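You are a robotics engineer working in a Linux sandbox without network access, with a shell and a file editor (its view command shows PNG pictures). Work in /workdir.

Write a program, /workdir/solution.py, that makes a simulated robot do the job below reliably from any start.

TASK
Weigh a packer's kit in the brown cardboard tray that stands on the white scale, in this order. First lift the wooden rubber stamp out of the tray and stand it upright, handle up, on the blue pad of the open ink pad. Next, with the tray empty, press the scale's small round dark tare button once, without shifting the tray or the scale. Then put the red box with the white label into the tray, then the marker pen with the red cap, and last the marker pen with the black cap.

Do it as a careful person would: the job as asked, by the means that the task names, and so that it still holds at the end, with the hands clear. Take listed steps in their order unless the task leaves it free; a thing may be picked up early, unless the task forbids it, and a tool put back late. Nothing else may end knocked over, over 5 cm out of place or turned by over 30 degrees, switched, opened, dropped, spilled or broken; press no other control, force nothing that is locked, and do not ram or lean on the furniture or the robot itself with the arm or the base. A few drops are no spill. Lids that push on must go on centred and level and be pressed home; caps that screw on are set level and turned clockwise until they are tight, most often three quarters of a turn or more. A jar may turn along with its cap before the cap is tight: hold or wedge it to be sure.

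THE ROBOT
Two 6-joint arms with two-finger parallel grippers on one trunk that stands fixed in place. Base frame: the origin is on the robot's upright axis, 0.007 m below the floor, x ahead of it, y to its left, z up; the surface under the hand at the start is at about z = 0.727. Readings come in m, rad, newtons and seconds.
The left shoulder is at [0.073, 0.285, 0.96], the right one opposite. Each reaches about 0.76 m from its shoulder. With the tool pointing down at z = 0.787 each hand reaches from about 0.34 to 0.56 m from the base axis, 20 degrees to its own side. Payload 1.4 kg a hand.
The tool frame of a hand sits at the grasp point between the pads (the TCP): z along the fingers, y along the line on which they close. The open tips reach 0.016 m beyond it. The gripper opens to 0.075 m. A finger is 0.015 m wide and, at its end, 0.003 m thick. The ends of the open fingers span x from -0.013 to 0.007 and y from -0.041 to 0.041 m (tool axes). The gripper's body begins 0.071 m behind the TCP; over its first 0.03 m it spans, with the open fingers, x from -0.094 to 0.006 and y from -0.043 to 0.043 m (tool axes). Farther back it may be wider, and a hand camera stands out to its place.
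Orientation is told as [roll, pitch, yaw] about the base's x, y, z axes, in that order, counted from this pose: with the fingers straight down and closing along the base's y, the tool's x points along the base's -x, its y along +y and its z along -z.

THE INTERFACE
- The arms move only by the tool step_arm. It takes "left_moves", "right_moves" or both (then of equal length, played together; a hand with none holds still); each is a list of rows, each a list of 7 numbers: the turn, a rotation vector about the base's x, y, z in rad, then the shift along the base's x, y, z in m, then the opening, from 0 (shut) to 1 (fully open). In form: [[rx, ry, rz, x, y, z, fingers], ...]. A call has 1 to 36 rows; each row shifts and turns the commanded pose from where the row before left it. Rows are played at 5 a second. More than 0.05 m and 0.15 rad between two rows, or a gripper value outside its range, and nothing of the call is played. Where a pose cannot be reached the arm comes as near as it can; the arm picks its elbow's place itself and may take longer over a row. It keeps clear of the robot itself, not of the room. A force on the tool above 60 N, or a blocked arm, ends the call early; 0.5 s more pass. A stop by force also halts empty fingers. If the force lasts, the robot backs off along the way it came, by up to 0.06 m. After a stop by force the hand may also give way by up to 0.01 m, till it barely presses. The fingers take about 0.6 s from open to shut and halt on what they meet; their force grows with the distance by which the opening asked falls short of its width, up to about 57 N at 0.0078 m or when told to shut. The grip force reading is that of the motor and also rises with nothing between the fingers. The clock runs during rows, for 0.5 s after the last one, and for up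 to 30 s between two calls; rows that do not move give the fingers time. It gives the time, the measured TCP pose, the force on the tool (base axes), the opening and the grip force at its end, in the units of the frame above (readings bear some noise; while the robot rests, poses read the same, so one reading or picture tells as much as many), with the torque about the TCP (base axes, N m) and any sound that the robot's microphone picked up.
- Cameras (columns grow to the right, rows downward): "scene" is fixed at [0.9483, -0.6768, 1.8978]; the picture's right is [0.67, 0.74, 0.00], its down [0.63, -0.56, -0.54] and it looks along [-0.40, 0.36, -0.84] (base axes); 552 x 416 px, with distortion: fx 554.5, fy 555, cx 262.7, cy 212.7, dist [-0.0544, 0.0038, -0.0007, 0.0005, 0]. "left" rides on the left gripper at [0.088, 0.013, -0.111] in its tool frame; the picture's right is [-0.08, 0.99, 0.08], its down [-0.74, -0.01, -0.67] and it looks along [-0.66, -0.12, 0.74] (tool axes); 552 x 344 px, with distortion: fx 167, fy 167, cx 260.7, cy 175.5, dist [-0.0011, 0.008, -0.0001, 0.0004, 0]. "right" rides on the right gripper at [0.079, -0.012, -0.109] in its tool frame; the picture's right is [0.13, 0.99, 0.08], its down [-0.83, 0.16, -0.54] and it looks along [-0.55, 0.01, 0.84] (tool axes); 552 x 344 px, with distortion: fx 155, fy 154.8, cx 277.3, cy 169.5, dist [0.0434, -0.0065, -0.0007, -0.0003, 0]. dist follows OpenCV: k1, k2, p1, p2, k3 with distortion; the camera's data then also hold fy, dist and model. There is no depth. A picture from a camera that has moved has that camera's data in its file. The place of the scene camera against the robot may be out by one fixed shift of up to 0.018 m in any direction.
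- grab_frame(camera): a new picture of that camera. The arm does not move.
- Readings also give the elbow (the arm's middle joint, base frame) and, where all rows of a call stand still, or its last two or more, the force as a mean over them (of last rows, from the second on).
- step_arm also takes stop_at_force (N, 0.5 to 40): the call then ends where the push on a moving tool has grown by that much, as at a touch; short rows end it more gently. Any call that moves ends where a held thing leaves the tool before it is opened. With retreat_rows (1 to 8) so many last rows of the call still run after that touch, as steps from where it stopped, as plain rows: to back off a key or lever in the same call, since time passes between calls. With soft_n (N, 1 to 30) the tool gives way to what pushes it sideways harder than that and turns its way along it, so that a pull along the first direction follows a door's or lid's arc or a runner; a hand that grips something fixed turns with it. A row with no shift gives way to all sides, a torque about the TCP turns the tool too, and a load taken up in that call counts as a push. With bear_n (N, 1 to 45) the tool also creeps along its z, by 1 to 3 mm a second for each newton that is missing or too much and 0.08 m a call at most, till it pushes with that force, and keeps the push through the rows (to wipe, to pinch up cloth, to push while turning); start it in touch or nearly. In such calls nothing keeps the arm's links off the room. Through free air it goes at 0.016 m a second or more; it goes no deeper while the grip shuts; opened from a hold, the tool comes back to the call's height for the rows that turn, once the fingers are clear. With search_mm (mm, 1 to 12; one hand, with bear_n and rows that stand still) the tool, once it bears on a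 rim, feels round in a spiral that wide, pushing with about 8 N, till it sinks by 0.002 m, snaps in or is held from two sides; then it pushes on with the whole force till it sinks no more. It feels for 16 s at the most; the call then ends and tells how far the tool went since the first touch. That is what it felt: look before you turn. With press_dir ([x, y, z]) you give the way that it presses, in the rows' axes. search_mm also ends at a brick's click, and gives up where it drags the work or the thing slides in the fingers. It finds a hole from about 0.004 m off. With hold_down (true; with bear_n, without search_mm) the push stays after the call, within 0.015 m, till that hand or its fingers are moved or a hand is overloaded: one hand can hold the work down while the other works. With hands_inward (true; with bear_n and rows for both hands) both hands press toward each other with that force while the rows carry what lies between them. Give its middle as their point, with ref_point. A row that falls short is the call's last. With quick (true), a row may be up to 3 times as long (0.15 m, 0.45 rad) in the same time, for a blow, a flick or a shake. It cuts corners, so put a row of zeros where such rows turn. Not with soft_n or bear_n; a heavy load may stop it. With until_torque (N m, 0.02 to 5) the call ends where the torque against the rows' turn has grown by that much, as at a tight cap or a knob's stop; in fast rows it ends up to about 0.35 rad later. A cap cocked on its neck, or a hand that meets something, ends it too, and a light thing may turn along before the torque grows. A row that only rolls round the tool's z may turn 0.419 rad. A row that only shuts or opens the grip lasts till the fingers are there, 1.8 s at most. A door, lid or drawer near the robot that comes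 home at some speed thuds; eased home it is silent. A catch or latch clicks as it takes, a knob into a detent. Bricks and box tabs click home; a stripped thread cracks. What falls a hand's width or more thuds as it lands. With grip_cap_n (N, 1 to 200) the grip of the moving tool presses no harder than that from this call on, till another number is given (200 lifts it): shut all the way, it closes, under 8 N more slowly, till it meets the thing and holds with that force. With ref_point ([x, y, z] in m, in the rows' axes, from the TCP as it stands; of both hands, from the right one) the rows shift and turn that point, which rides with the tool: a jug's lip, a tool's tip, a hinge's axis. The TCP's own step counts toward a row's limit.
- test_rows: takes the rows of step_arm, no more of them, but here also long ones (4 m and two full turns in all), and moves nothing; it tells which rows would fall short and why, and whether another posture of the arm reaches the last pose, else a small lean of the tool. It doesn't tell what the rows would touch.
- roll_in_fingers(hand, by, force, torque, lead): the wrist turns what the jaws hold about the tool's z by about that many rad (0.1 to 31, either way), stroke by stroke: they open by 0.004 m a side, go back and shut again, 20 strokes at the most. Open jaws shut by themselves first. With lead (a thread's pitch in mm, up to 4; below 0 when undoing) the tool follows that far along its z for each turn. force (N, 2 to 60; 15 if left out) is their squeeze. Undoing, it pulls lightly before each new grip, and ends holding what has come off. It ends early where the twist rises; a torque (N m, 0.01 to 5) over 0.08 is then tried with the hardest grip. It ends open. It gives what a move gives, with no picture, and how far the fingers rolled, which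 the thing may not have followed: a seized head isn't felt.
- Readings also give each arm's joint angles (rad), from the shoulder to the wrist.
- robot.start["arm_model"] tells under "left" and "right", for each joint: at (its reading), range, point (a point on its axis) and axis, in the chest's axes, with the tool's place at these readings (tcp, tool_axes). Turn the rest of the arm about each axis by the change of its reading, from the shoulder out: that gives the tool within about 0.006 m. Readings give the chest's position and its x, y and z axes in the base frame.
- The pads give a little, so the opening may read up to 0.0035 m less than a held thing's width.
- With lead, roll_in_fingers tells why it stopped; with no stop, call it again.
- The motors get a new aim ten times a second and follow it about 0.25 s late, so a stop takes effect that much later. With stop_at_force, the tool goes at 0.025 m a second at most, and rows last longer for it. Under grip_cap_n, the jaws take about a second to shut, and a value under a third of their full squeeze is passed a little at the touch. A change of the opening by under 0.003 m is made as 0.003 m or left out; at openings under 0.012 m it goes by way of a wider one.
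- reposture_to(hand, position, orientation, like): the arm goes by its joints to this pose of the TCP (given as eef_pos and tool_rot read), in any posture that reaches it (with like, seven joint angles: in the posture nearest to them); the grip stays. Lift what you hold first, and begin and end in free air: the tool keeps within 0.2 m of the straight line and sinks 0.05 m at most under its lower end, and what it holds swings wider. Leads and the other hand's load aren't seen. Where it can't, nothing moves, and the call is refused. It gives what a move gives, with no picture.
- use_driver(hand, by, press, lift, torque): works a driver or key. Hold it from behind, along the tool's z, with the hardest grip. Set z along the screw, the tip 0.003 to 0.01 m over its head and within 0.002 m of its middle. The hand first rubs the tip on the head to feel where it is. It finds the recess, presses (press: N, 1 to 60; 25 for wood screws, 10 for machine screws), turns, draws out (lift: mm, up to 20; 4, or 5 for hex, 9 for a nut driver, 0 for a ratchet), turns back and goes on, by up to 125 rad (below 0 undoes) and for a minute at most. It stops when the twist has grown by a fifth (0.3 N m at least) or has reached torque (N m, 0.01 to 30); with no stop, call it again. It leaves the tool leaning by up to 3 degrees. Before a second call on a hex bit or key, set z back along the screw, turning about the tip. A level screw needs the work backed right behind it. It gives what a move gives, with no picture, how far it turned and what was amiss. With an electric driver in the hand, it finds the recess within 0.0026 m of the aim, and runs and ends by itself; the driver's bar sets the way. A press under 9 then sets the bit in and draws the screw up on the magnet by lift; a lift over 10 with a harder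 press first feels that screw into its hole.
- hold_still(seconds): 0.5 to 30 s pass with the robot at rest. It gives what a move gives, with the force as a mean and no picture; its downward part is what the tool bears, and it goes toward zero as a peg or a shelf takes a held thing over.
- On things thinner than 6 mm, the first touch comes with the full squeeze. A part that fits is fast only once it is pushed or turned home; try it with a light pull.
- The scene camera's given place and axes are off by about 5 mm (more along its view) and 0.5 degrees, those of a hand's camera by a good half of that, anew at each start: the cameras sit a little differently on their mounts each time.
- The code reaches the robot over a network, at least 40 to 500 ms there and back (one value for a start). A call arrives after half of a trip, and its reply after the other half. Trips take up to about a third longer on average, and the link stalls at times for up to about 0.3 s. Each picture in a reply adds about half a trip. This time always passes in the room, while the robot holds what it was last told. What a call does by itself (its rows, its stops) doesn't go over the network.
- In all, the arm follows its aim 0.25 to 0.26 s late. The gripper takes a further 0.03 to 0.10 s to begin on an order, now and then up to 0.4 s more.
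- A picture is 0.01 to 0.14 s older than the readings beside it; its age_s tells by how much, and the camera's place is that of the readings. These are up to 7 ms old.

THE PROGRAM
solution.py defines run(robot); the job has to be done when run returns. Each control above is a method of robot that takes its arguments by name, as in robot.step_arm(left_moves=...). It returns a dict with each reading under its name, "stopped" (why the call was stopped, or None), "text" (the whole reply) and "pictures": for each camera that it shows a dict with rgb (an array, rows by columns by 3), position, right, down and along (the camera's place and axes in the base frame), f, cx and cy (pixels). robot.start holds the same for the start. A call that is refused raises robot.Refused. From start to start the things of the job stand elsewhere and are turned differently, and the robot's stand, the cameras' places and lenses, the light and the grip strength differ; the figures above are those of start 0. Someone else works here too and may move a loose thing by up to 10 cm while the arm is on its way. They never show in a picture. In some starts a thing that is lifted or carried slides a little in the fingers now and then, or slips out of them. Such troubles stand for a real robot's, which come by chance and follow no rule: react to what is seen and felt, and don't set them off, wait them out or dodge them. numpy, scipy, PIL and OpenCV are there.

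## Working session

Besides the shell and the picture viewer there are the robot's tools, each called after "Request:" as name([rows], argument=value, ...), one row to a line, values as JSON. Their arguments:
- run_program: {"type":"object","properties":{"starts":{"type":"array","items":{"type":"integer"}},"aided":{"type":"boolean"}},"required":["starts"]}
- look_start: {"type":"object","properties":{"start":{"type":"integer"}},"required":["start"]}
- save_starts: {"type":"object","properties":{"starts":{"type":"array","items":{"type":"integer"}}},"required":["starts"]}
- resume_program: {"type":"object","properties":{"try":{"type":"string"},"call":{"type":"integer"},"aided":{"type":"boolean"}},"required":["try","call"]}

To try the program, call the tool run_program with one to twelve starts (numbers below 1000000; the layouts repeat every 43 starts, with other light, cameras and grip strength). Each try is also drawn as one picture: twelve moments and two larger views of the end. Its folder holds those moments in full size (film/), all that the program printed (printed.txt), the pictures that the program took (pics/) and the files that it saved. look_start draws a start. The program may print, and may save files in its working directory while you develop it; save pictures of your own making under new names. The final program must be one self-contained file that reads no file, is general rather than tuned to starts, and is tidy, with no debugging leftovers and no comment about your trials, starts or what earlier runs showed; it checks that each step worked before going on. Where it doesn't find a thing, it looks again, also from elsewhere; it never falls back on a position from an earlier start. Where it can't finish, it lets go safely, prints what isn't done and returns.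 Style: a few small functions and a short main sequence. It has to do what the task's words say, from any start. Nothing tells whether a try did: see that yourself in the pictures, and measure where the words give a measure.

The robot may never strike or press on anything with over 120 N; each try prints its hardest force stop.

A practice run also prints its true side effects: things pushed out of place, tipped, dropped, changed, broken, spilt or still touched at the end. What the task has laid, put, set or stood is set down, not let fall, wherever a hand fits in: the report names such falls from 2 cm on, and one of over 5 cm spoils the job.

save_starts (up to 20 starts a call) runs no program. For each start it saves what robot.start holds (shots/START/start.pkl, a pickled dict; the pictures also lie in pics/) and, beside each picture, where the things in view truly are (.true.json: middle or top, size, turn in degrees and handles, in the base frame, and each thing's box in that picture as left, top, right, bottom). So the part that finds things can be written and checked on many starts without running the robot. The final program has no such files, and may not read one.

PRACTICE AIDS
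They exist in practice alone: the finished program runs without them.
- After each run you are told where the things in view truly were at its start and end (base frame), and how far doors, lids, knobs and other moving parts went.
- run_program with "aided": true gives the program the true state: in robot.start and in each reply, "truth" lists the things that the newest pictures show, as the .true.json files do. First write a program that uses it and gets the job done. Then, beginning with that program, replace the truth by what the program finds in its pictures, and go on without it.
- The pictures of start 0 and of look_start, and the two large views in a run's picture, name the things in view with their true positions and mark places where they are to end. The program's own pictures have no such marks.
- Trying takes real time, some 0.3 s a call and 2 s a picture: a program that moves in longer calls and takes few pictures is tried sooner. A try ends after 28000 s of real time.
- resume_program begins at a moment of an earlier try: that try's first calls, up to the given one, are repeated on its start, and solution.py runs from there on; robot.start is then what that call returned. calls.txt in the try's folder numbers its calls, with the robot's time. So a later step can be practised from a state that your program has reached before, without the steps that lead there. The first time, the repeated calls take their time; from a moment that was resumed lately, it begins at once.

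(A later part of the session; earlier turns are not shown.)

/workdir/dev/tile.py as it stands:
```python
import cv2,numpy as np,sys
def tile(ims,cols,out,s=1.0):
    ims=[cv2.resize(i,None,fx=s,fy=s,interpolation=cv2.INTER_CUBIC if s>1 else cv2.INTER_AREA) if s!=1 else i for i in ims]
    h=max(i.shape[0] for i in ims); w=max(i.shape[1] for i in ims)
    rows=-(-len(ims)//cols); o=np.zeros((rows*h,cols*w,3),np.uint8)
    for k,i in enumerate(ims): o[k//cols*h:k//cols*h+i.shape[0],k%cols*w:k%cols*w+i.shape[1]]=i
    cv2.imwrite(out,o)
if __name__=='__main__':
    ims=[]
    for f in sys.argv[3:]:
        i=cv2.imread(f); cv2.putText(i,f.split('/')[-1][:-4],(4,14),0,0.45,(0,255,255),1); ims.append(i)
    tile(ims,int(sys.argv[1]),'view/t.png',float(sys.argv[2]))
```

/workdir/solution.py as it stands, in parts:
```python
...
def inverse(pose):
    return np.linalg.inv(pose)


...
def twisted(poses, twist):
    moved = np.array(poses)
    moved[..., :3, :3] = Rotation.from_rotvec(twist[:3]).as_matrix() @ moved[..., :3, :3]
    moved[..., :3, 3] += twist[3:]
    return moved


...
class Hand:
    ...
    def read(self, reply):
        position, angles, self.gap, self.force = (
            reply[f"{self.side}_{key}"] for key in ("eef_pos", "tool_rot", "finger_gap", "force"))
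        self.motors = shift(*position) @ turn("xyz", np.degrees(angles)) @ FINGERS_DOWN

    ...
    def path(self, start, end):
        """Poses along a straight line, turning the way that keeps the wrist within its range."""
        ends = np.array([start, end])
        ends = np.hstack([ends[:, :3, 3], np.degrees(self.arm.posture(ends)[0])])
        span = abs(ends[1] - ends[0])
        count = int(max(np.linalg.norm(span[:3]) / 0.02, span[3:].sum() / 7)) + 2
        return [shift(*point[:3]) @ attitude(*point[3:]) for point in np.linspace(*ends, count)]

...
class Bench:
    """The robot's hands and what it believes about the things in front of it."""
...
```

View /workdir/view/t.png

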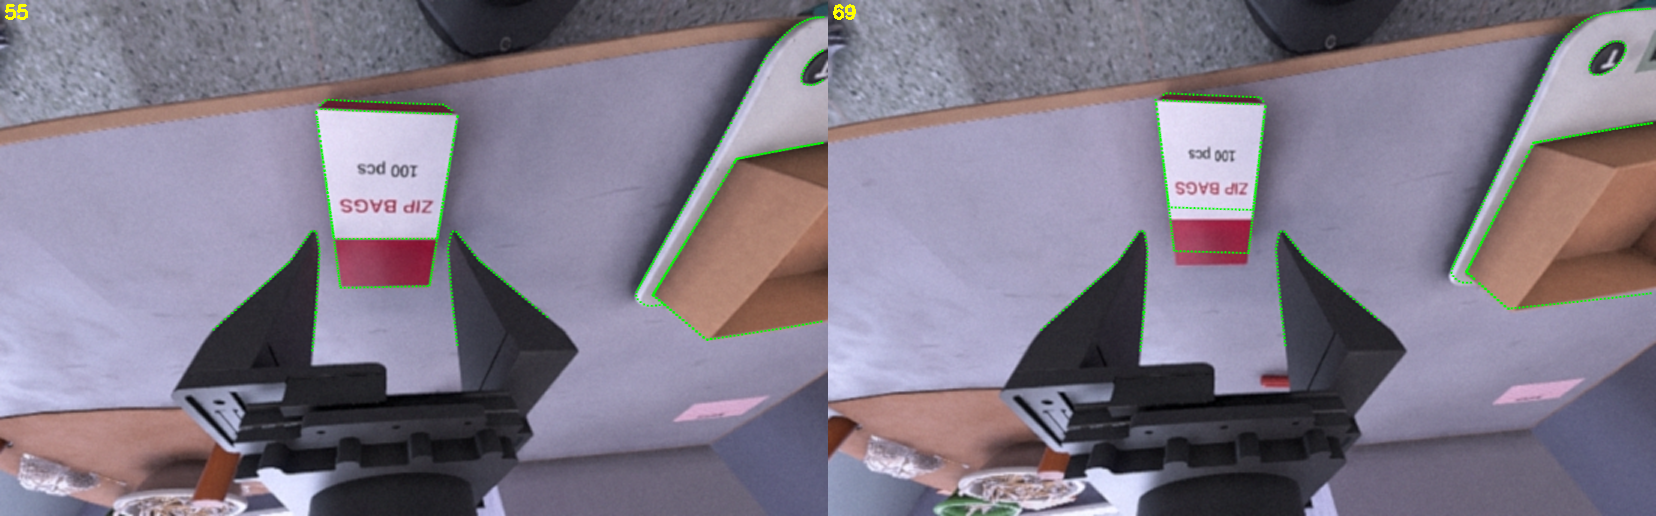

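```bash
cd /workdir; for s in 1 4; do echo == $s; sed -n '/PLAN box/,/Traceback/p' runs/010_start$s/trace.txt | cut -c1-210; done
```

```text
== 1
49 PLAN box ('right', '(0 0 21|90 0 -180)', array([33.,  3.,  0.,  6.]))
52 look right box True hyp 0 / 1 tra0.93 ink0.15 box0.88 red0.61 sca0.94 sta0.15 fin0.93 fin0.96 (322 -138 750|133 0 0) err[-1.8 1.7 3.9 -8.5 -14.3 7.6]
55 look right box True hyp 1 / 3 tra0.93 ink0.12 box0.98 red0.50 sca0.91 sta0.30 fin0.89 fin0.96 (304 -192 750|133 0 0) err[-2.0 1.8 4.2 -8.9 -13.6 8.3]
box: the box has moved
56   fingers 0.075 F [0.2, 1.4, 2.3] t 106.7
60 look right box True hyp 0 / 1 tra0.93 ink0.20 box0.98 red0.65 bla0.08 sca0.93 sta0.10 fin0.96 fin0.96 (304 -192 750|133 0 0) err[-2.0 1.7 4.0 -9.1 -13.7 7.6]
60 PLAN box ('right', '(0 0 21|90 0 -180)', array([27.,  2.,  1., 12.]))
62 look right box True hyp 0 / 1 tra0.96 ink0.20 box0.90 red0.62 sca0.92 sta0.17 fin0.92 fin0.96 (304 -192 750|133 0 0) err[-1.8 2.1 4.2 -9.9 -12.2 7.9]
65 look right box True hyp 0 / 1 tra0.85 ink0.09 box0.86 red0.59 sca0.89 sta0.33 fin0.85 fin0.95 (305 -193 750|133 0 0) err[-1.6 2.0 4.3 -9.0 -12.8 7.8]
71   crept [-0.1 -0.0 -0.1 -1.7 -0.1 -0.8] F [0.0, 0.5, 2.2]
72   fingers 0.0684 F [0.5, 1.3, 0.4] t 129.7
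75 look right tray True hyp 0 / 1 tra0.97 ink0.48 sca0.93 sta0.19 fin0.81 fin0.82 box0.62 (336 36 751|81 0 0) err[-3.1 0.7 3.8 -4.2 -14.8 7.3] (-1 0 19|91 -1 180)
77 look right tray True hyp 0 / 1 tra0.93 ink0.58 sca0.90 sta0.14 fin0.79 fin0.74 box0.65 (336 36 751|81 0 0) err[-3.0 0.7 3.8 -3.9 -16.7 6.4] (-1 -0 19|91 -1 179)
80 look right tray True hyp 0 / 1 tra0.98 ink0.44 sca0.82 sta0.33 fin0.71 fin0.61 box0.63 (336 38 751|81 -0 0) err[-2.8 1.0 3.7 -2.8 -14.1 7.3] (-1 0 19|91 -2 180)
82 look right tray True hyp 0 / 1 tra0.94 ink0.19 sca0.81 sta0.02 fin0.58 fin0.54 box0.55 (336 37 751|81 -0 0) err[-3.0 1.1 4.1 -4.4 -12.6 6.7] (-1 0 19|91 -0 179)
89   crept [-0.3 0.2 -0.0 -1.0 -1.6 -2.4] F [0.2, 1.7, 7.5]
90   fingers 0.075 F [-0.8, -0.4, 1.2] t 156.0
94 look right box True hyp 0 / 10 tra0.96 ink0.73 sca0.86 sta0.43 box0.58 fin0.77 fin0.65 (321 42 774|172 -0 0) err[-3.0 1.2 4.1 -2.0 -12.7 6.6]
94 PLAN red pen ('right', '(-4 -2 11|2 10 -168)', array([17., 14., -8.,  9.]))
96 look right red pen True hyp 2 / 3 red0.64 bla0.76 sca0.88 fin0.96 fin0.96 (529 -207 742|-153 -0 -0) err[-2.1 2.5 3.1 -16.1 -7.8 4.6]
99 look right red pen True hyp 2 / 3 red0.58 bla0.53 fin0.86 fin0.96 (532 -205 742|-153 -0 -0) err[-1.7 4.4 2.7 -11.7 -5.5 7.2]
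102   crept [0.2 -0.4 -0.0 1.4 0.5 -1.0] F [-3.9, -2.7, 4.1]
103   fingers 0.016 F [2.6, 0.4, 2.1] t 189.8
106 look right tray False hyp 0 / 3 tra0.35 ink0.20 bla0.81 sca0.10 sta0.32 box0.67 fin0.77 fin0.84 red0.72 (333 39 751|82 -0 0) err[-3.6 0.9 1.0 -13.1 -12.6 3.4] (6 1 8|0 13 168)
red pen: the right hand's camera does not show the tray
108 look right tray True hyp 0 / 1 tra0.87 sca0.91 box0.82 fin0.91 fin0.89 red0.68 (328 42 751|80 -0 0) err[-3.2 2.1 2.2 -19.1 -9.4 5.2] (6 1 9|0 12 168)
112   crept [0.1 -0.3 -0.0 0.6 -0.1 -3.6] F [-2.3, 0.7, 8.2]
113   fingers 0.0308 F [-2.5, -0.1, 7.8] t 211.3
117 look right red pen True hyp 1 / 4 tra0.85 sca0.93 sta0.31 box0.82 red0.83 fin0.92 fin0.96 (424 -134 742|-120 0 0) err[-3.3 2.3 2.4 -18.8 -8.4 3.9]
117 PLAN red pen ('right', '(0 0 9|-0 0 180)', array([27.,  4.,  2., 31.]))
119 look right red pen True hyp 0 / 4 tra0.95 sca0.91 sta0.28 box0.85 red0.80 fin0.84 fin0.96 (424 -133 742|-120 0 0) err[-1.8 2.2 2.7 -18.3 -6.8 6.9]
122 look right red pen True hyp 1 / 4 tra0.80 sca0.94 sta0.31 box0.90 red0.78 fin0.93 fin0.96 (426 -134 742|-120 0 -0) err[-2.0 2.5 3.0 -16.8 -7.3 9.1]
125   crept [0.0 -0.1 -0.3 -0.3 -0.1 -0.8] F [-0.5, 1.2, 0.7]
126   fingers 0.016 F [2.7, 2.4, 1.7] t 244.9
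129 look right tray True hyp 0 / 1 tra0.92 ink0.56 bla0.69 sca0.91 sta0.27 box0.57 fin0.57 fin0.86 red0.65 (328 41 751|80 -0 0) err[-2.9 1.1 2.3 -10.5 -11.9 6.4] (1 1 4|0 2 179)
132 look right tray True hyp 0 / 1 tra0.92 ink0.07 bla0.80 sca0.89 sta0.02 box0.59 fin0.61 fin0.64 red0.75 (327 40 751|80 -0 0) err[-3.1 0.9 2.5 -11.1 -12.2 6.4] (1 0 8|0 -1 179)
135 look right tray True hyp 0 / 1 tra0.88 bla0.69 sca0.87 box0.57 fin0.59 fin0.64 red0.62 (327 40 751|81 -0 0) err[-3.0 0.9 2.8 -11.9 -10.8 7.8] (1 0 8|0 -1 179)
137 look right tray True hyp 0 / 1 tra0.89 bla0.55 sca0.89 box0.53 fin0.53 fin0.51 red0.45 (327 40 751|81 -0 0) err[-2.9 1.0 3.1 -11.6 -10.5 7.4] (1 0 8|0 -1 179)
140   crept [0.2 0.2 -0.2 0.4 0.1 1.1] F [1.6, 0.7, 1.2]
141   fingers 0.0232 F [-1.8, -1.0, 0.4] t 267.5
145 look right red pen True hyp 0 / 4 tra0.90 ink0.48 bla0.47 sca0.88 box0.53 red0.63 fin0.65 fin0.69 (362 33 763|-100 2 3) err[-3.0 1.1 2.6 -11.3 -11.7 6.3]
145 PLAN black pen ('left', '(0 0 9|-0 0 180)', array([-6., -0., -2., 69.]))
148 look left black pen True hyp 0 / 1 ink0.88 bla0.93 sta0.46 fin0.82 fin0.96 (492 214 742|-114 -0 -0) err[1.0 1.5 -0.5 -11.3 0.4 9.1]
151 look left black pen True hyp 0 / 1 ink0.71 bla0.90 sta0.35 fin0.82 fin0.96 (491 215 742|-114 -0 -0) err[0.6 1.8 -0.5 -13.4 -0.9 8.5]
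154   crept [-0.1 -0.0 0.2 0.7 0.7 -0.6] F [-1.4, -0.8, 1.1]
155   fingers 0.016 F [2.6, 0.0, 2.6] t 301.2
158 look left tray True hyp 0 / 1 tra0.92 ink0.77 sca0.95 box0.59 red0.12 fin0.66 fin0.74 bla0.66 (328 40 751|80 -0 0) err[1.6 -0.7 -1.9 -16.8 2.0 10.1] (-0 -0 9|1 1 -180)
160 look left tray True hyp 0 / 1 tra0.91 ink0.74 sca0.95 box0.53 red0.16 fin0.71 fin0.70 bla0.61 (328 41 751|80 -0 0) err[1.5 -0.9 -1.5 -18.2 4.5 9.5] (-0 -0 9|0 0 -180)
163 look left tray True hyp 0 / 1 tra0.89 ink0.56 sca0.95 box0.64 red0.08 fin0.68 fin0.56 bla0.42 (328 41 751|80 -0 0) err[1.5 -0.7 -1.5 -17.3 4.5 9.6] (-0 -0 9|0 0 -180)
165 look left tray True hyp 0 / 1 tra0.91 ink0.54 sca0.95 box0.55 red0.04 fin0.62 fin0.42 bla0.38 (328 41 751|80 -0 0) err[1.5 -0.6 -1.8 -16.7 4.7 9.2] (-0 -0 9|0 0 -180)
173   crept [-0.1 0.3 0.2 -0.1 0.7 -2.0] F [1.5, -1.4, 7.3]
174   fingers 0.023 F [2.5, -2.1, 0.0] t 331.8
179 look left black pen False hyp 0 / 4 tra0.90 ink0.62 sca0.94 box0.57 red0.38 bla0.45 fin0.81 fin0.68 (370 33 782|80 -0 -0) err[1.5 -0.6 -1.7 -16.6 4.3 8.6]
181 look None black pen False hyp 1 / 4 tra0.85 ink0.87 sca0.91 sta0.43 box0.71 red0.37 bla0.41 (370 33 782|80 -0 -0) None
Traceback (most recent call last):
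== 4
57 PLAN box ('right', '(0 0 21|90 0 -180)', array([ -8.,  -1.,   2., -33.]))
59 look right box True hyp 0 / 1 tra0.71 box0.94 red0.74 sca0.91 fin0.96 fin0.96 (449 -316 738|48 -0 0) err[-1.5 -0.3 -0.5 -4.1 9.0 8.5]
62 look right box True hyp 0 / 1 tra0.69 box0.92 red0.76 sca0.91 fin0.96 fin0.96 (449 -316 738|48 -0 0) err[-1.5 -0.1 -0.5 -3.0 9.6 8.2]
70   crept [0.0 -0.1 0.2 0.1 0.4 0.1] F [-3.4, 1.5, 0.7]
71   fingers 0.0688 F [-3.9, 0.1, 1.8] t 116.5
74 look right tray True hyp 0 / 1 tra0.98 red0.52 sca0.96 fin0.91 fin0.92 box0.56 (457 -118 739|112 -0 0) err[-2.3 -0.7 -0.8 -2.8 8.3 9.1] (0 0 21|90 0 178)
79 look right tray True hyp 0 / 1 tra0.94 red0.59 sca0.96 fin0.85 fin0.91 box0.62 (458 -118 739|112 -0 0) err[-2.3 -0.1 -0.8 -1.2 8.3 8.6] (0 0 21|90 0 178)
81 look right tray True hyp 0 / 1 tra0.93 red0.58 sca0.96 fin0.79 fin0.78 box0.57 (459 -118 739|112 -0 0) err[-2.2 -0.2 -0.9 -1.0 7.9 8.9] (0 -0 20|90 1 180)
84 look right tray True hyp 0 / 1 tra0.90 red0.45 sca0.96 fin0.60 fin0.55 box0.42 (458 -118 739|112 -0 0) err[-2.3 -0.5 -0.9 -1.8 8.0 8.7] (0 -0 20|90 1 180)
89   crept [-0.2 0.4 -0.1 -1.5 -0.8 -2.9] F [-3.7, -1.2, 7.5]
90   fingers 0.0747 F [-0.9, -1.0, 1.5] t 142.9
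95 look right box True hyp 2 / 10 tra0.96 red0.64 sca0.96 box0.76 fin0.81 fin0.87 (445 -122 762|22 -0 -0) err[-2.4 -0.5 -0.4 -3.0 8.9 8.7]
95 PLAN red pen ('right', '(1 2 11|-176 20 -167)', array([11., 23.,  3., 32.]))
97 look right red pen True hyp 2 / 3 tra0.78 red0.75 sca0.83 box0.93 fin0.96 fin0.96 (620 -196 730|42 -0 0) err[-0.6 -0.0 -0.9 -6.0 13.0 7.6]
100 look right red pen True hyp 0 / 3 tra0.86 red0.73 sca0.88 fin0.88 fin0.96 (620 -196 730|42 -0 0) err[-0.7 0.0 -1.0 -5.8 13.1 8.4]
103   crept [-0.1 0.4 -0.3 -0.2 -1.1 0.8] F [4.2, 0.4, 1.9]
104   fingers 0.0159 F [-8.5, -1.7, 1.5] t 174.3
107 look right tray True hyp 1 / 3 tra0.74 ink0.39 bla0.94 sca0.97 box0.79 fin0.72 fin0.88 red0.78 (460 -116 739|112 -0 0) err[-1.6 0.3 -1.1 -3.8 7.6 9.2] (6 -0 9|180 -22 -168)
109 look right tray True hyp 0 / 3 tra0.71 ink0.53 bla0.93 sca0.96 box0.80 fin0.69 fin0.83 red0.80 (460 -116 739|112 -0 0) err[-1.9 0.3 -1.0 -3.4 7.8 8.9] (6 -0 9|180 -22 -168)
115 look right tray True hyp 0 / 3 tra0.66 ink0.24 bla0.80 sca0.90 box0.77 fin0.76 fin0.82 red0.76 (460 -116 739|112 -0 0) err[-1.9 0.5 -0.8 -3.7 9.7 7.9] (6 -0 9|180 -22 -168)
118 look right tray True hyp 0 / 3 tra0.55 ink0.40 bla0.83 sca0.93 box0.81 fin0.62 fin0.69 red0.69 (461 -116 739|112 -0 0) err[-1.9 0.5 -0.7 -3.0 10.4 8.7] (5 -0 10|-180 -21 -168)
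121   crept [-0.1 0.3 0.0 -0.9 -1.2 -1.4] F [0.4, 0.4, 2.3]
122   fingers 0.0229 F [-3.3, 0.0, 0.8] t 203.3
126 look right red pen True hyp 0 / 4 tra0.66 ink0.54 bla0.91 sca0.93 box0.78 red0.65 fin0.84 fin0.94 (503 -98 753|112 0 1) err[-1.9 0.6 -1.0 -2.5 8.6 8.3]
126 PLAN black pen ('left', '(25 2 11|-10 39 164)', array([-14.,  37., -16., -37.]))
129 look left black pen True hyp 0 / 1 tra0.97 bla0.89 sca0.87 box0.78 fin0.94 fin0.69 (693 113 730|128 -0 0) err[-0.2 -0.5 1.2 1.2 13.7 16.1]
132 look left black pen True hyp 1 / 3 tra0.97 bla0.80 sca0.84 fin0.94 fin0.76 (696 111 730|128 -0 0) err[-0.1 -0.3 0.4 2.5 10.3 14.8]
141   crept [0.1 0.2 0.2 -1.0 1.3 -1.4] F [-6.1, 1.4, 4.1]
142   fingers 0.017 F [-11.7, 2.9, 6.0] t 242.8
145 look left tray True hyp 0 / 3 tra0.80 sca0.96 box0.64 red0.56 fin0.91 fin0.55 bla0.46 (461 -117 739|112 -0 -0) err[-1.1 -0.6 1.7 -5.7 10.4 11.1] (-9 0 25|-1 40 -169)
148 look left tray True hyp 0 / 3 tra0.80 sca0.96 box0.68 red0.60 fin0.83 fin0.55 bla0.51 (461 -117 739|112 -0 -0) err[-1.1 -0.6 1.6 -6.8 8.5 11.3] (-10 0 23|-0 41 -168)
151 look left tray True hyp 0 / 3 tra0.83 sca0.93 box0.75 red0.31 fin0.78 fin0.50 bla0.44 (461 -117 739|112 -0 -0) err[-0.9 -0.7 1.5 -6.8 7.9 11.4] (-10 0 23|-0 41 -168)
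153 look left tray True hyp 0 / 1 tra0.88 sca0.95 box0.82 fin0.70 fin0.34 bla0.35 (461 -118 739|112 0 0) err[-0.8 -0.6 1.4 -6.7 8.0 11.3] (-10 0 23|-0 41 -168)
155   crept [-0.0 0.1 -0.1 0.2 -0.1 -0.8] F [-4.7, 2.9, 1.4]
156   fingers 0.023 F [0.2, 0.1, -0.6] t 268.0
160 look left black pen False hyp 2 / 4 tra0.84 sca0.95 box0.67 red0.45 bla0.16 fin0.88 fin0.57 (502 -101 771|112 0 -0) err[-1.2 -0.5 2.0 -5.9 10.2 10.7]
162 look None black pen False hyp 1 / 4 tra0.76 ink0.88 sca0.94 sta0.36 box0.49 red0.32 bla0.40 (502 -101 771|112 0 -0) None
Traceback (most recent call last):
```

```bash
cd /workdir; export OMP_NUM_THREADS=1 OPENBLAS_NUM_THREADS=1; (python dev/replay.py 010_start1 106 145 179 181 | tail -1; cp view/t.png view/a.png); python dev/replay.py 010_start4 160 162 | tail -1; python -c "
import cv2,numpy as np
cv2.imwrite('view/t.png',np.vstack([cv2.imread('view/a.png'),cv2.imread('view/t.png')]))"
```

```text
calls 181 robot time 346.4 cpu 45
calls 162 robot time 282.6 cpu 30
```

View /workdir/view/t.png

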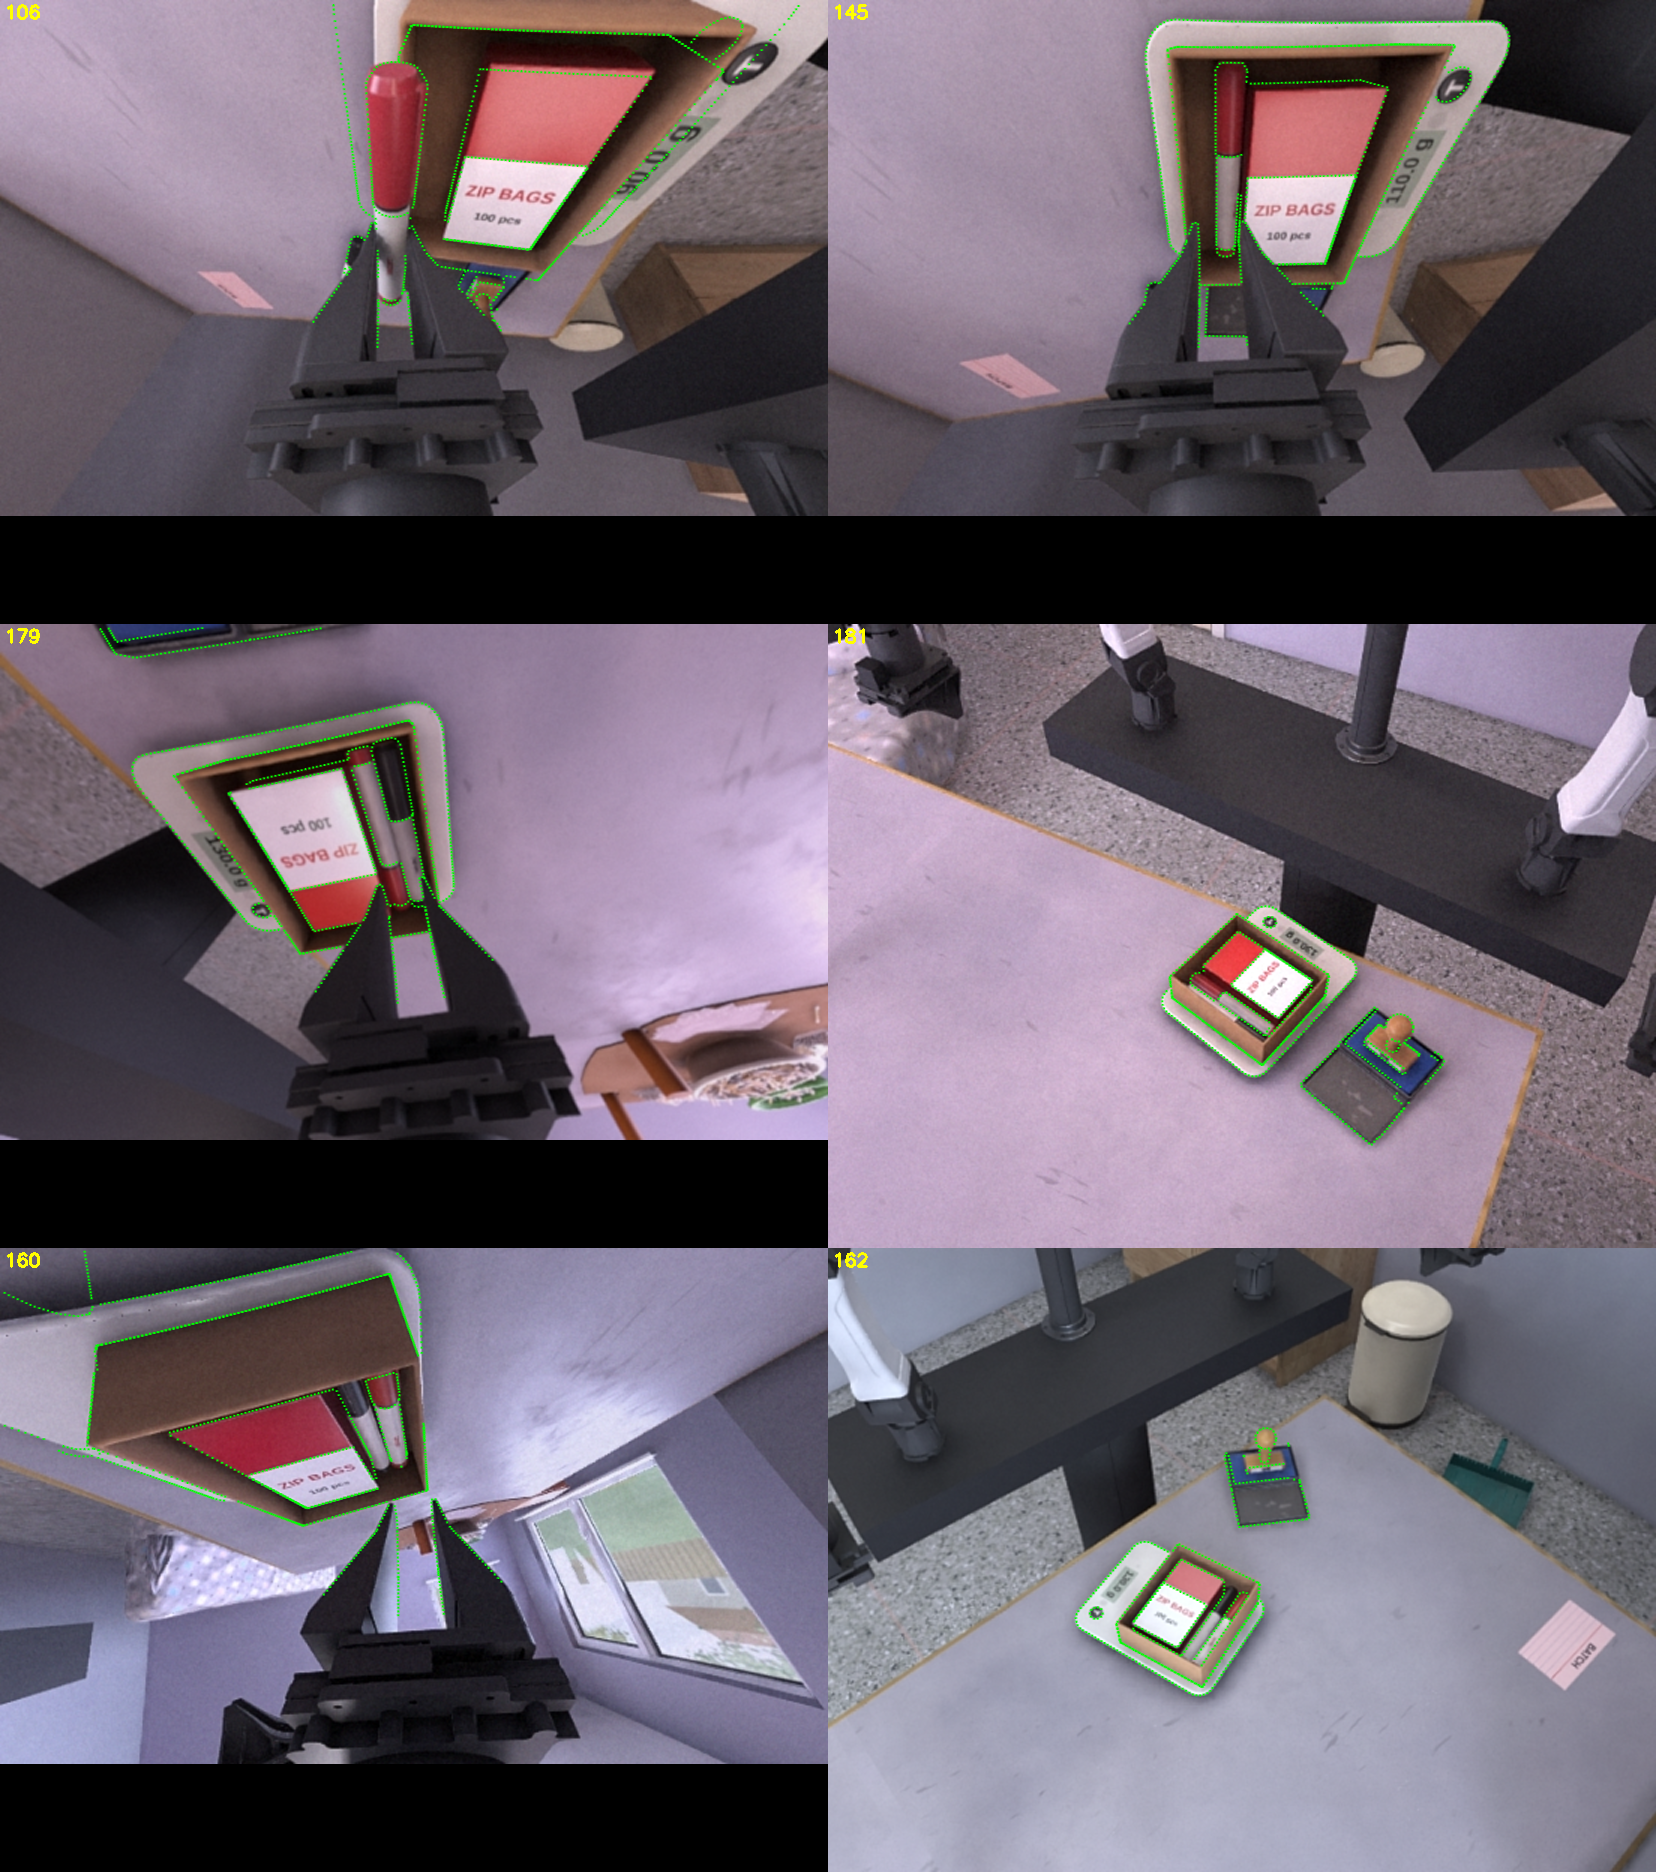

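```bash
cd /workdir; export OMP_NUM_THREADS=1 OPENBLAS_NUM_THREADS=1; mkdir -p looks; cat > dev/dump.py <<'E'
"""dump.py rundir...: store the inputs of every look"""
import sys,pickle,glob,copy,os,io,contextlib,numpy as np
for a in sys.argv[1:]:
  for d in glob.glob('/workdir/runs/'+a):
    L=pickle.load(open(d+'/log.pkl','rb'))
    class R:
        Refused=type('Refused',(Exception,),{}); start=L[0][2]; i=0
        def __getattr__(s,k):
            def f(**a):
                s.i+=1; assert L[s.i][0]==k; return L[s.i][2]
            return f
    r=R(); G={'_SHOW':lambda *a:0}; exec(compile(open(d+'/solution.py').read(),'sol','exec'),G)
    look=G['Bench'].look; out=[]
    def w(b,hand,name,*a,**k):
        st=dict(n=r.i+1,things=dict(b.things),table=b.table,handled=set(b.handled),name=name,args=a,side=hand and hand.side,
                hand=hand and {k:copy.deepcopy(getattr(hand,k)) for k in('motors','error','mount','given_mount','gap','load')},reply=L[r.i+1][2])
        ok=look(b,hand,name,*a,**k); st['ok']=ok; st['after']=hand and hand.error.copy(); st['things_after']=dict(b.things); out.append(st); return ok
    G['Bench'].look=w
    with contextlib.redirect_stdout(io.StringIO()): G['run'](r)
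    pickle.dump((L[0][2],out),open('/workdir/looks/'+os.path.basename(d)+'.pkl','wb')); print(d,len(out))
E
(python dev/dump.py '010_start[0125]' & python dev/dump.py '010_start[3468]' 009_start7; wait)
cat > dev/lb.py <<'E'
"""lb.py sigma every: perturbed-look benchmark"""
import sys,pickle,glob,copy,time,numpy as np
from multiprocessing import Pool
exec(''.join(open(f).read() for f in sorted(glob.glob('/workdir/src/*.py'))))
sig=float(sys.argv[1]); every=int(sys.argv[2]); pat=sys.argv[3] if len(sys.argv)>3 else '*'
def make(start,st):
    class R: pass
    r=R(); r.start=start; r.grab_frame=lambda **k:st['reply']
    b=Bench(r); b.things=dict(st['things']); b.table=st['table']; b.handled=set(st['handled'])
    h=next((h for h in b.hands if h.side==st['side']),None)
    if h: h.__dict__.update(copy.deepcopy(st['hand']))
    return b,h
def one(a):
    f,start,st=a
    if not st['side']: return
    rng=np.random.default_rng(st['n']); b,h=make(start,st); n=st['name']
    h.error=h.error+sig*rng.normal(size=6)*[.03,.03,.03,.008,.008,.006]
    t=time.process_time(); ok=b.look(h,n,*st['args']); t=time.process_time()-t
    ref=inverse(twisted(h.motors,st['after']))@st['things_after'][n]; got=inverse(h.pose)@b.things[n]
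    d=np.linalg.norm((inverse(ref)-inverse(got))[:3,3])*1000
    if (ok!=st['ok'] or (ok and d>4)) and np.linalg.norm(ref[:3,3])<.2: print(f[-14:-4],st['n'],n,'was',st['ok'],'now',ok,'%.1f'%d,flush=True)
    return (ok,d,t) if np.linalg.norm(ref[:3,3])<.2 else None
if __name__=='__main__':
    jobs=[(f,s,st) for f in sorted(glob.glob('/workdir/looks/'+pat+'.pkl')) for s,o in [pickle.load(open(f,'rb'))] for st in o][::every]
    R=np.array([r for r in Pool(2).map(one,jobs,1) if r])
    print(len(R),'unseen',(R[:,0]==0).sum(),'off>4',((R[:,0]==1)&(R[:,1]>4)).sum(),'median',np.median(R[:,1]),'time',R[:,2].mean())
E
time python dev/lb.py 1 1
```

```text
/workdir/runs/010_start6 19
/workdir/runs/010_start4 33
/workdir/runs/010_start3 11
/workdir/runs/010_start8 12
/workdir/runs/009_start7 36
/workdir/runs/010_start5 12
/workdir/runs/010_start2 34
/workdir/runs/010_start0 11
/workdir/runs/010_start1 41
009_start7 41 stamp was True now True 10.5
009_start7 97 tray was True now True 4.6
009_start7 102 tray was True now True 4.0
009_start7 108 tray was True now True 5.1
009_start7 115 tray was True now True 4.9
009_start7 152 tray was True now True 77.2
009_start7 156 tray was True now True 4.4
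009_start7 198 tray was True now True 6.8
009_start7 218 black pen was True now False 91.6
010_start1 106 tray was False now True 9.9
010_start2 69 box was True now True 21.1
010_start2 90 box was True now True 11.4
010_start2 113 box was True now True 26.2
010_start2 123 box was True now True 12.7
010_start2 125 box was True now False 26.0
010_start2 136 box was True now True 27.8
010_start3 33 stamp was True now True 5.9
010_start4 109 tray was True now True 10.4
010_start6 6 stamp was True now True 7.8
010_start6 73 stamp was False now True 2.9
010_start8 35 stamp was False now True 1.6
182 unseen 6 off>4 17 median 0.10572686923698646 time 0.9837664927747252
real	1m34.844s
user	3m5.529s
sys	0m1.434s
```

```bash
cd /workdir; export OMP_NUM_THREADS=1 OPENBLAS_NUM_THREADS=1; grep -h "look .* stamp \|look .* ink" runs/010_start{6,8}/trace.txt | cut -c1-200; grep -h "look .* stamp " runs/010_start{0,1,2,3,4,5}/trace.txt | grep -o "sta0\.[0-9]*" | xargs;  (python dev/replay.py 010_start6 17 73 | tail -1; cp view/t.png view/a.png); python dev/replay.py 010_start8 24 35 | tail -1; python -c "
import cv2,numpy as np
cv2.imwrite('view/t.png',np.vstack([cv2.imread('view/a.png'),cv2.imread('view/t.png')]))"
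```

```text
2 look left tray True hyp 0 / 1 tra0.90 ink0.89 box0.85 red0.01 bla0.80 sca0.89 sta0.64 fin0.44 (434 -116 738|-83 0 -0) err[-1.4 -3.0 -1.6 -10.5 -15.1 5.7]
3 look right tray True hyp 0 / 1 tra0.93 ink0.81 box0.96 red0.40 sca0.94 sta0.78 fin0.44 fin0.57 (434 -115 738|-83 0 -0) err[-1.7 -0.1 3.5 -3.0 -11.8 7.2]
6 look left stamp True hyp 1 / 3 tra0.98 box0.69 red0.24 bla0.62 sca0.71 sta0.72 fin0.95 fin0.66 (435 -117 781|-83 0 0) err[-0.6 -3.0 -1.6 -9.8 -14.2 6.5]
9 look left stamp True hyp 2 / 3 tra0.91 box0.63 red0.31 bla0.69 sca0.95 sta0.67 fin0.95 fin0.75 (435 -116 781|-83 -0 0) err[-0.7 -2.9 -1.6 -6.4 -11.4 6.7]
17 look left ink pad True hyp 1 / 3 tra0.52 ink0.67 box0.66 red0.20 bla0.52 sca0.86 fin0.82 fin0.71 sta0.48 (430 171 734|47 -0 0) err[0.2 -3.2 -2.3 -0.9 -5.5 8.6] (7 0 14|-130 -21 158)
20 look left ink pad True hyp 2 / 3 tra0.40 ink0.55 box0.46 red0.14 bla0.51 sca0.85 fin0.77 fin0.67 sta0.49 (431 172 734|47 -0 0) err[0.2 -3.3 -2.4 0.8 -2.9 8.0] (7 0 14|-130 -21 158)
23 look left ink pad False hyp 2 / 3 tra0.34 ink0.43 box0.75 red0.16 bla0.49 sca0.69 fin0.80 fin0.71 sta0.49 (431 172 734|47 -0 0) err[0.1 -3.3 -3.0 1.8 -0.6 8.0] (7 0 14|-130 -21 158)
39 look left stamp True hyp 5 / 6 tra0.87 box0.30 red0.07 bla0.62 sca0.88 sta0.62 fin0.89 fin0.76 (468 50 759|-119 -0 0) err[-0.2 -3.9 -0.9 -6.4 -6.4 8.0]
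41 look left stamp True hyp 0 / 6 tra0.82 box0.81 red0.01 bla0.69 sca0.92 sta0.74 fin0.80 fin0.89 (469 51 759|-120 -0 0) err[-0.4 -3.5 -1.3 -6.8 -8.6 8.3]
44 look left stamp True hyp 1 / 6 tra0.81 box0.75 bla0.70 sca0.92 sta0.71 fin0.85 fin0.94 (469 51 759|60 -0 0) err[-0.5 -3.5 -1.5 -8.1 -9.2 8.1]
57 look left ink pad True hyp 0 / 1 ink0.89 bla0.67 fin0.65 fin0.63 sta0.64 (427 172 734|47 -0 0) err[-0.9 -3.5 -2.1 -8.2 -7.6 8.6] (12 1 32|-148 -14 176)
60 look left ink pad True hyp 0 / 1 ink0.86 bla0.74 fin0.68 fin0.69 sta0.58 (429 173 734|47 -0 0) err[-1.1 -3.1 -2.1 -4.3 -5.3 8.2] (12 1 32|-147 -14 176)
62 look left ink pad True hyp 0 / 3 ink0.82 bla0.74 fin0.74 fin0.71 sta0.60 (430 173 734|46 0 0) err[-1.0 -2.9 -2.2 -3.1 -5.2 8.1] (12 1 33|-148 -14 176)
65 look left ink pad True hyp 0 / 3 ink0.69 bla0.70 fin0.79 fin0.79 sta0.43 (431 173 734|46 0 0) err[-1.0 -3.1 -2.2 -3.1 -5.4 7.5] (12 1 33|-148 -14 176)
73 look left stamp False hyp 1 / 6 ink0.85 bla0.73 sta0.49 fin0.68 fin0.78 (432 174 772|46 -0 -0) err[-0.9 -3.0 -2.2 -2.9 -4.8 7.5]
75 look None stamp True hyp 1 / 6 tra0.97 ink0.83 box0.83 red0.80 bla0.93 sca0.94 sta0.64 (424 167 759|48 0 -0) None
77 look right scale True hyp 0 / 1 tra0.74 ink0.64 box0.93 red0.48 sca0.95 sta0.01 fin0.92 fin0.91 (434 -119 738|97 0 0) err[-1.8 -0.4 3.2 -1.2 -12.6 4.5]
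81 look right scale True hyp 0 / 1 tra0.94 ink0.63 box0.72 red0.42 sca0.94 sta0.08 fin0.73 fin0.52 (434 -118 738|97 0 0) err[-1.7 -0.6 3.3 -1.8 -11.4 3.6]
2 look left tray True hyp 0 / 1 tra0.98 ink0.91 box0.66 red0.70 bla0.71 sca0.94 sta0.63 fin0.02 fin0.15 (431 53 759|86 0 0) err[1.3 1.2 2.4 -9.0 4.9 19.1]
3 look right tray True hyp 0 / 1 tra0.92 ink0.93 box0.68 red0.87 sca0.94 sta0.52 fin0.44 fin0.09 (431 52 759|86 0 0) err[1.6 -2.6 2.6 -11.4 6.3 15.6]
6 look left stamp True hyp 2 / 3 tra0.84 ink0.82 box0.59 red0.71 bla0.88 sca0.58 sta0.81 fin0.96 fin0.96 (432 52 802|87 0 0) err[1.3 1.3 2.4 -4.2 7.2 16.8]
9 look left stamp True hyp 0 / 3 tra0.95 ink0.73 box0.56 red0.67 bla0.60 sca0.63 sta0.74 fin0.93 fin0.96 (432 51 802|86 0 0) err[1.5 1.3 2.3 -5.3 6.9 15.9]
16 look left ink pad True hyp 0 / 1 tra0.99 ink0.89 red0.55 bla0.80 sca0.93 fin0.76 fin0.90 sta0.69 (375 235 755|-96 0 0) err[0.5 1.5 2.1 -9.0 4.1 18.0] (-4 0 16|120 0 179)
19 look left ink pad True hyp 0 / 1 tra0.99 ink0.85 red0.53 bla0.31 sca0.92 fin0.81 fin0.90 sta0.70 (375 236 755|-96 0 0) err[0.3 1.6 2.0 -7.7 5.0 18.6] (-4 0 16|120 0 179)
22 look left ink pad True hyp 2 / 3 tra0.98 ink0.84 red0.41 bla0.21 sca0.89 fin0.83 fin0.88 sta0.68 (376 236 755|-96 0 0) err[0.4 1.7 2.1 -6.2 5.5 18.3] (-3 1 15|119 1 178)
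24 look left ink pad True hyp 1 / 3 tra0.96 ink0.85 red0.36 bla0.10 sca0.92 fin0.83 fin0.69 sta0.60 (376 236 755|-96 0 0) err[0.4 2.0 2.1 -6.3 4.4 18.7] (-4 0 17|119 0 178)
35 look left stamp False hyp 0 / 6 tra0.98 ink0.88 red0.54 sca0.93 sta0.50 fin0.79 fin0.94 (376 236 794|84 0 -0) err[0.4 1.5 1.9 -6.3 4.8 17.8]
37 look None stamp True hyp 1 / 6 tra0.78 ink0.92 box0.95 red0.90 bla0.92 sca0.94 sta0.50 (365 247 780|89 0 0) None
39 look left scale True hyp 0 / 1 tra0.93 ink0.72 box0.75 sca0.95 sta0.06 fin0.95 fin0.92 (429 52 759|86 0 0) err[1.6 0.9 3.0 -5.4 7.0 15.5]
43 look left scale True hyp 0 / 1 tra0.92 ink0.59 box0.64 sca0.93 sta0.00 fin0.78 fin0.77 (430 52 759|86 0 0) err[1.8 1.2 3.0 -4.9 7.4 15.3]
sta0.81 sta0.72 sta0.78 sta0.72 sta0.76 sta0.59 sta0.78 sta0.81 sta0.60 sta0.67 sta0.55 sta0.80 sta0.80 sta0.80 sta0.63 sta0.69 sta0.72 sta0.45 sta0.66
calls 73 robot time 116.1 cpu 18
calls 35 robot time 57.9 cpu 7
```

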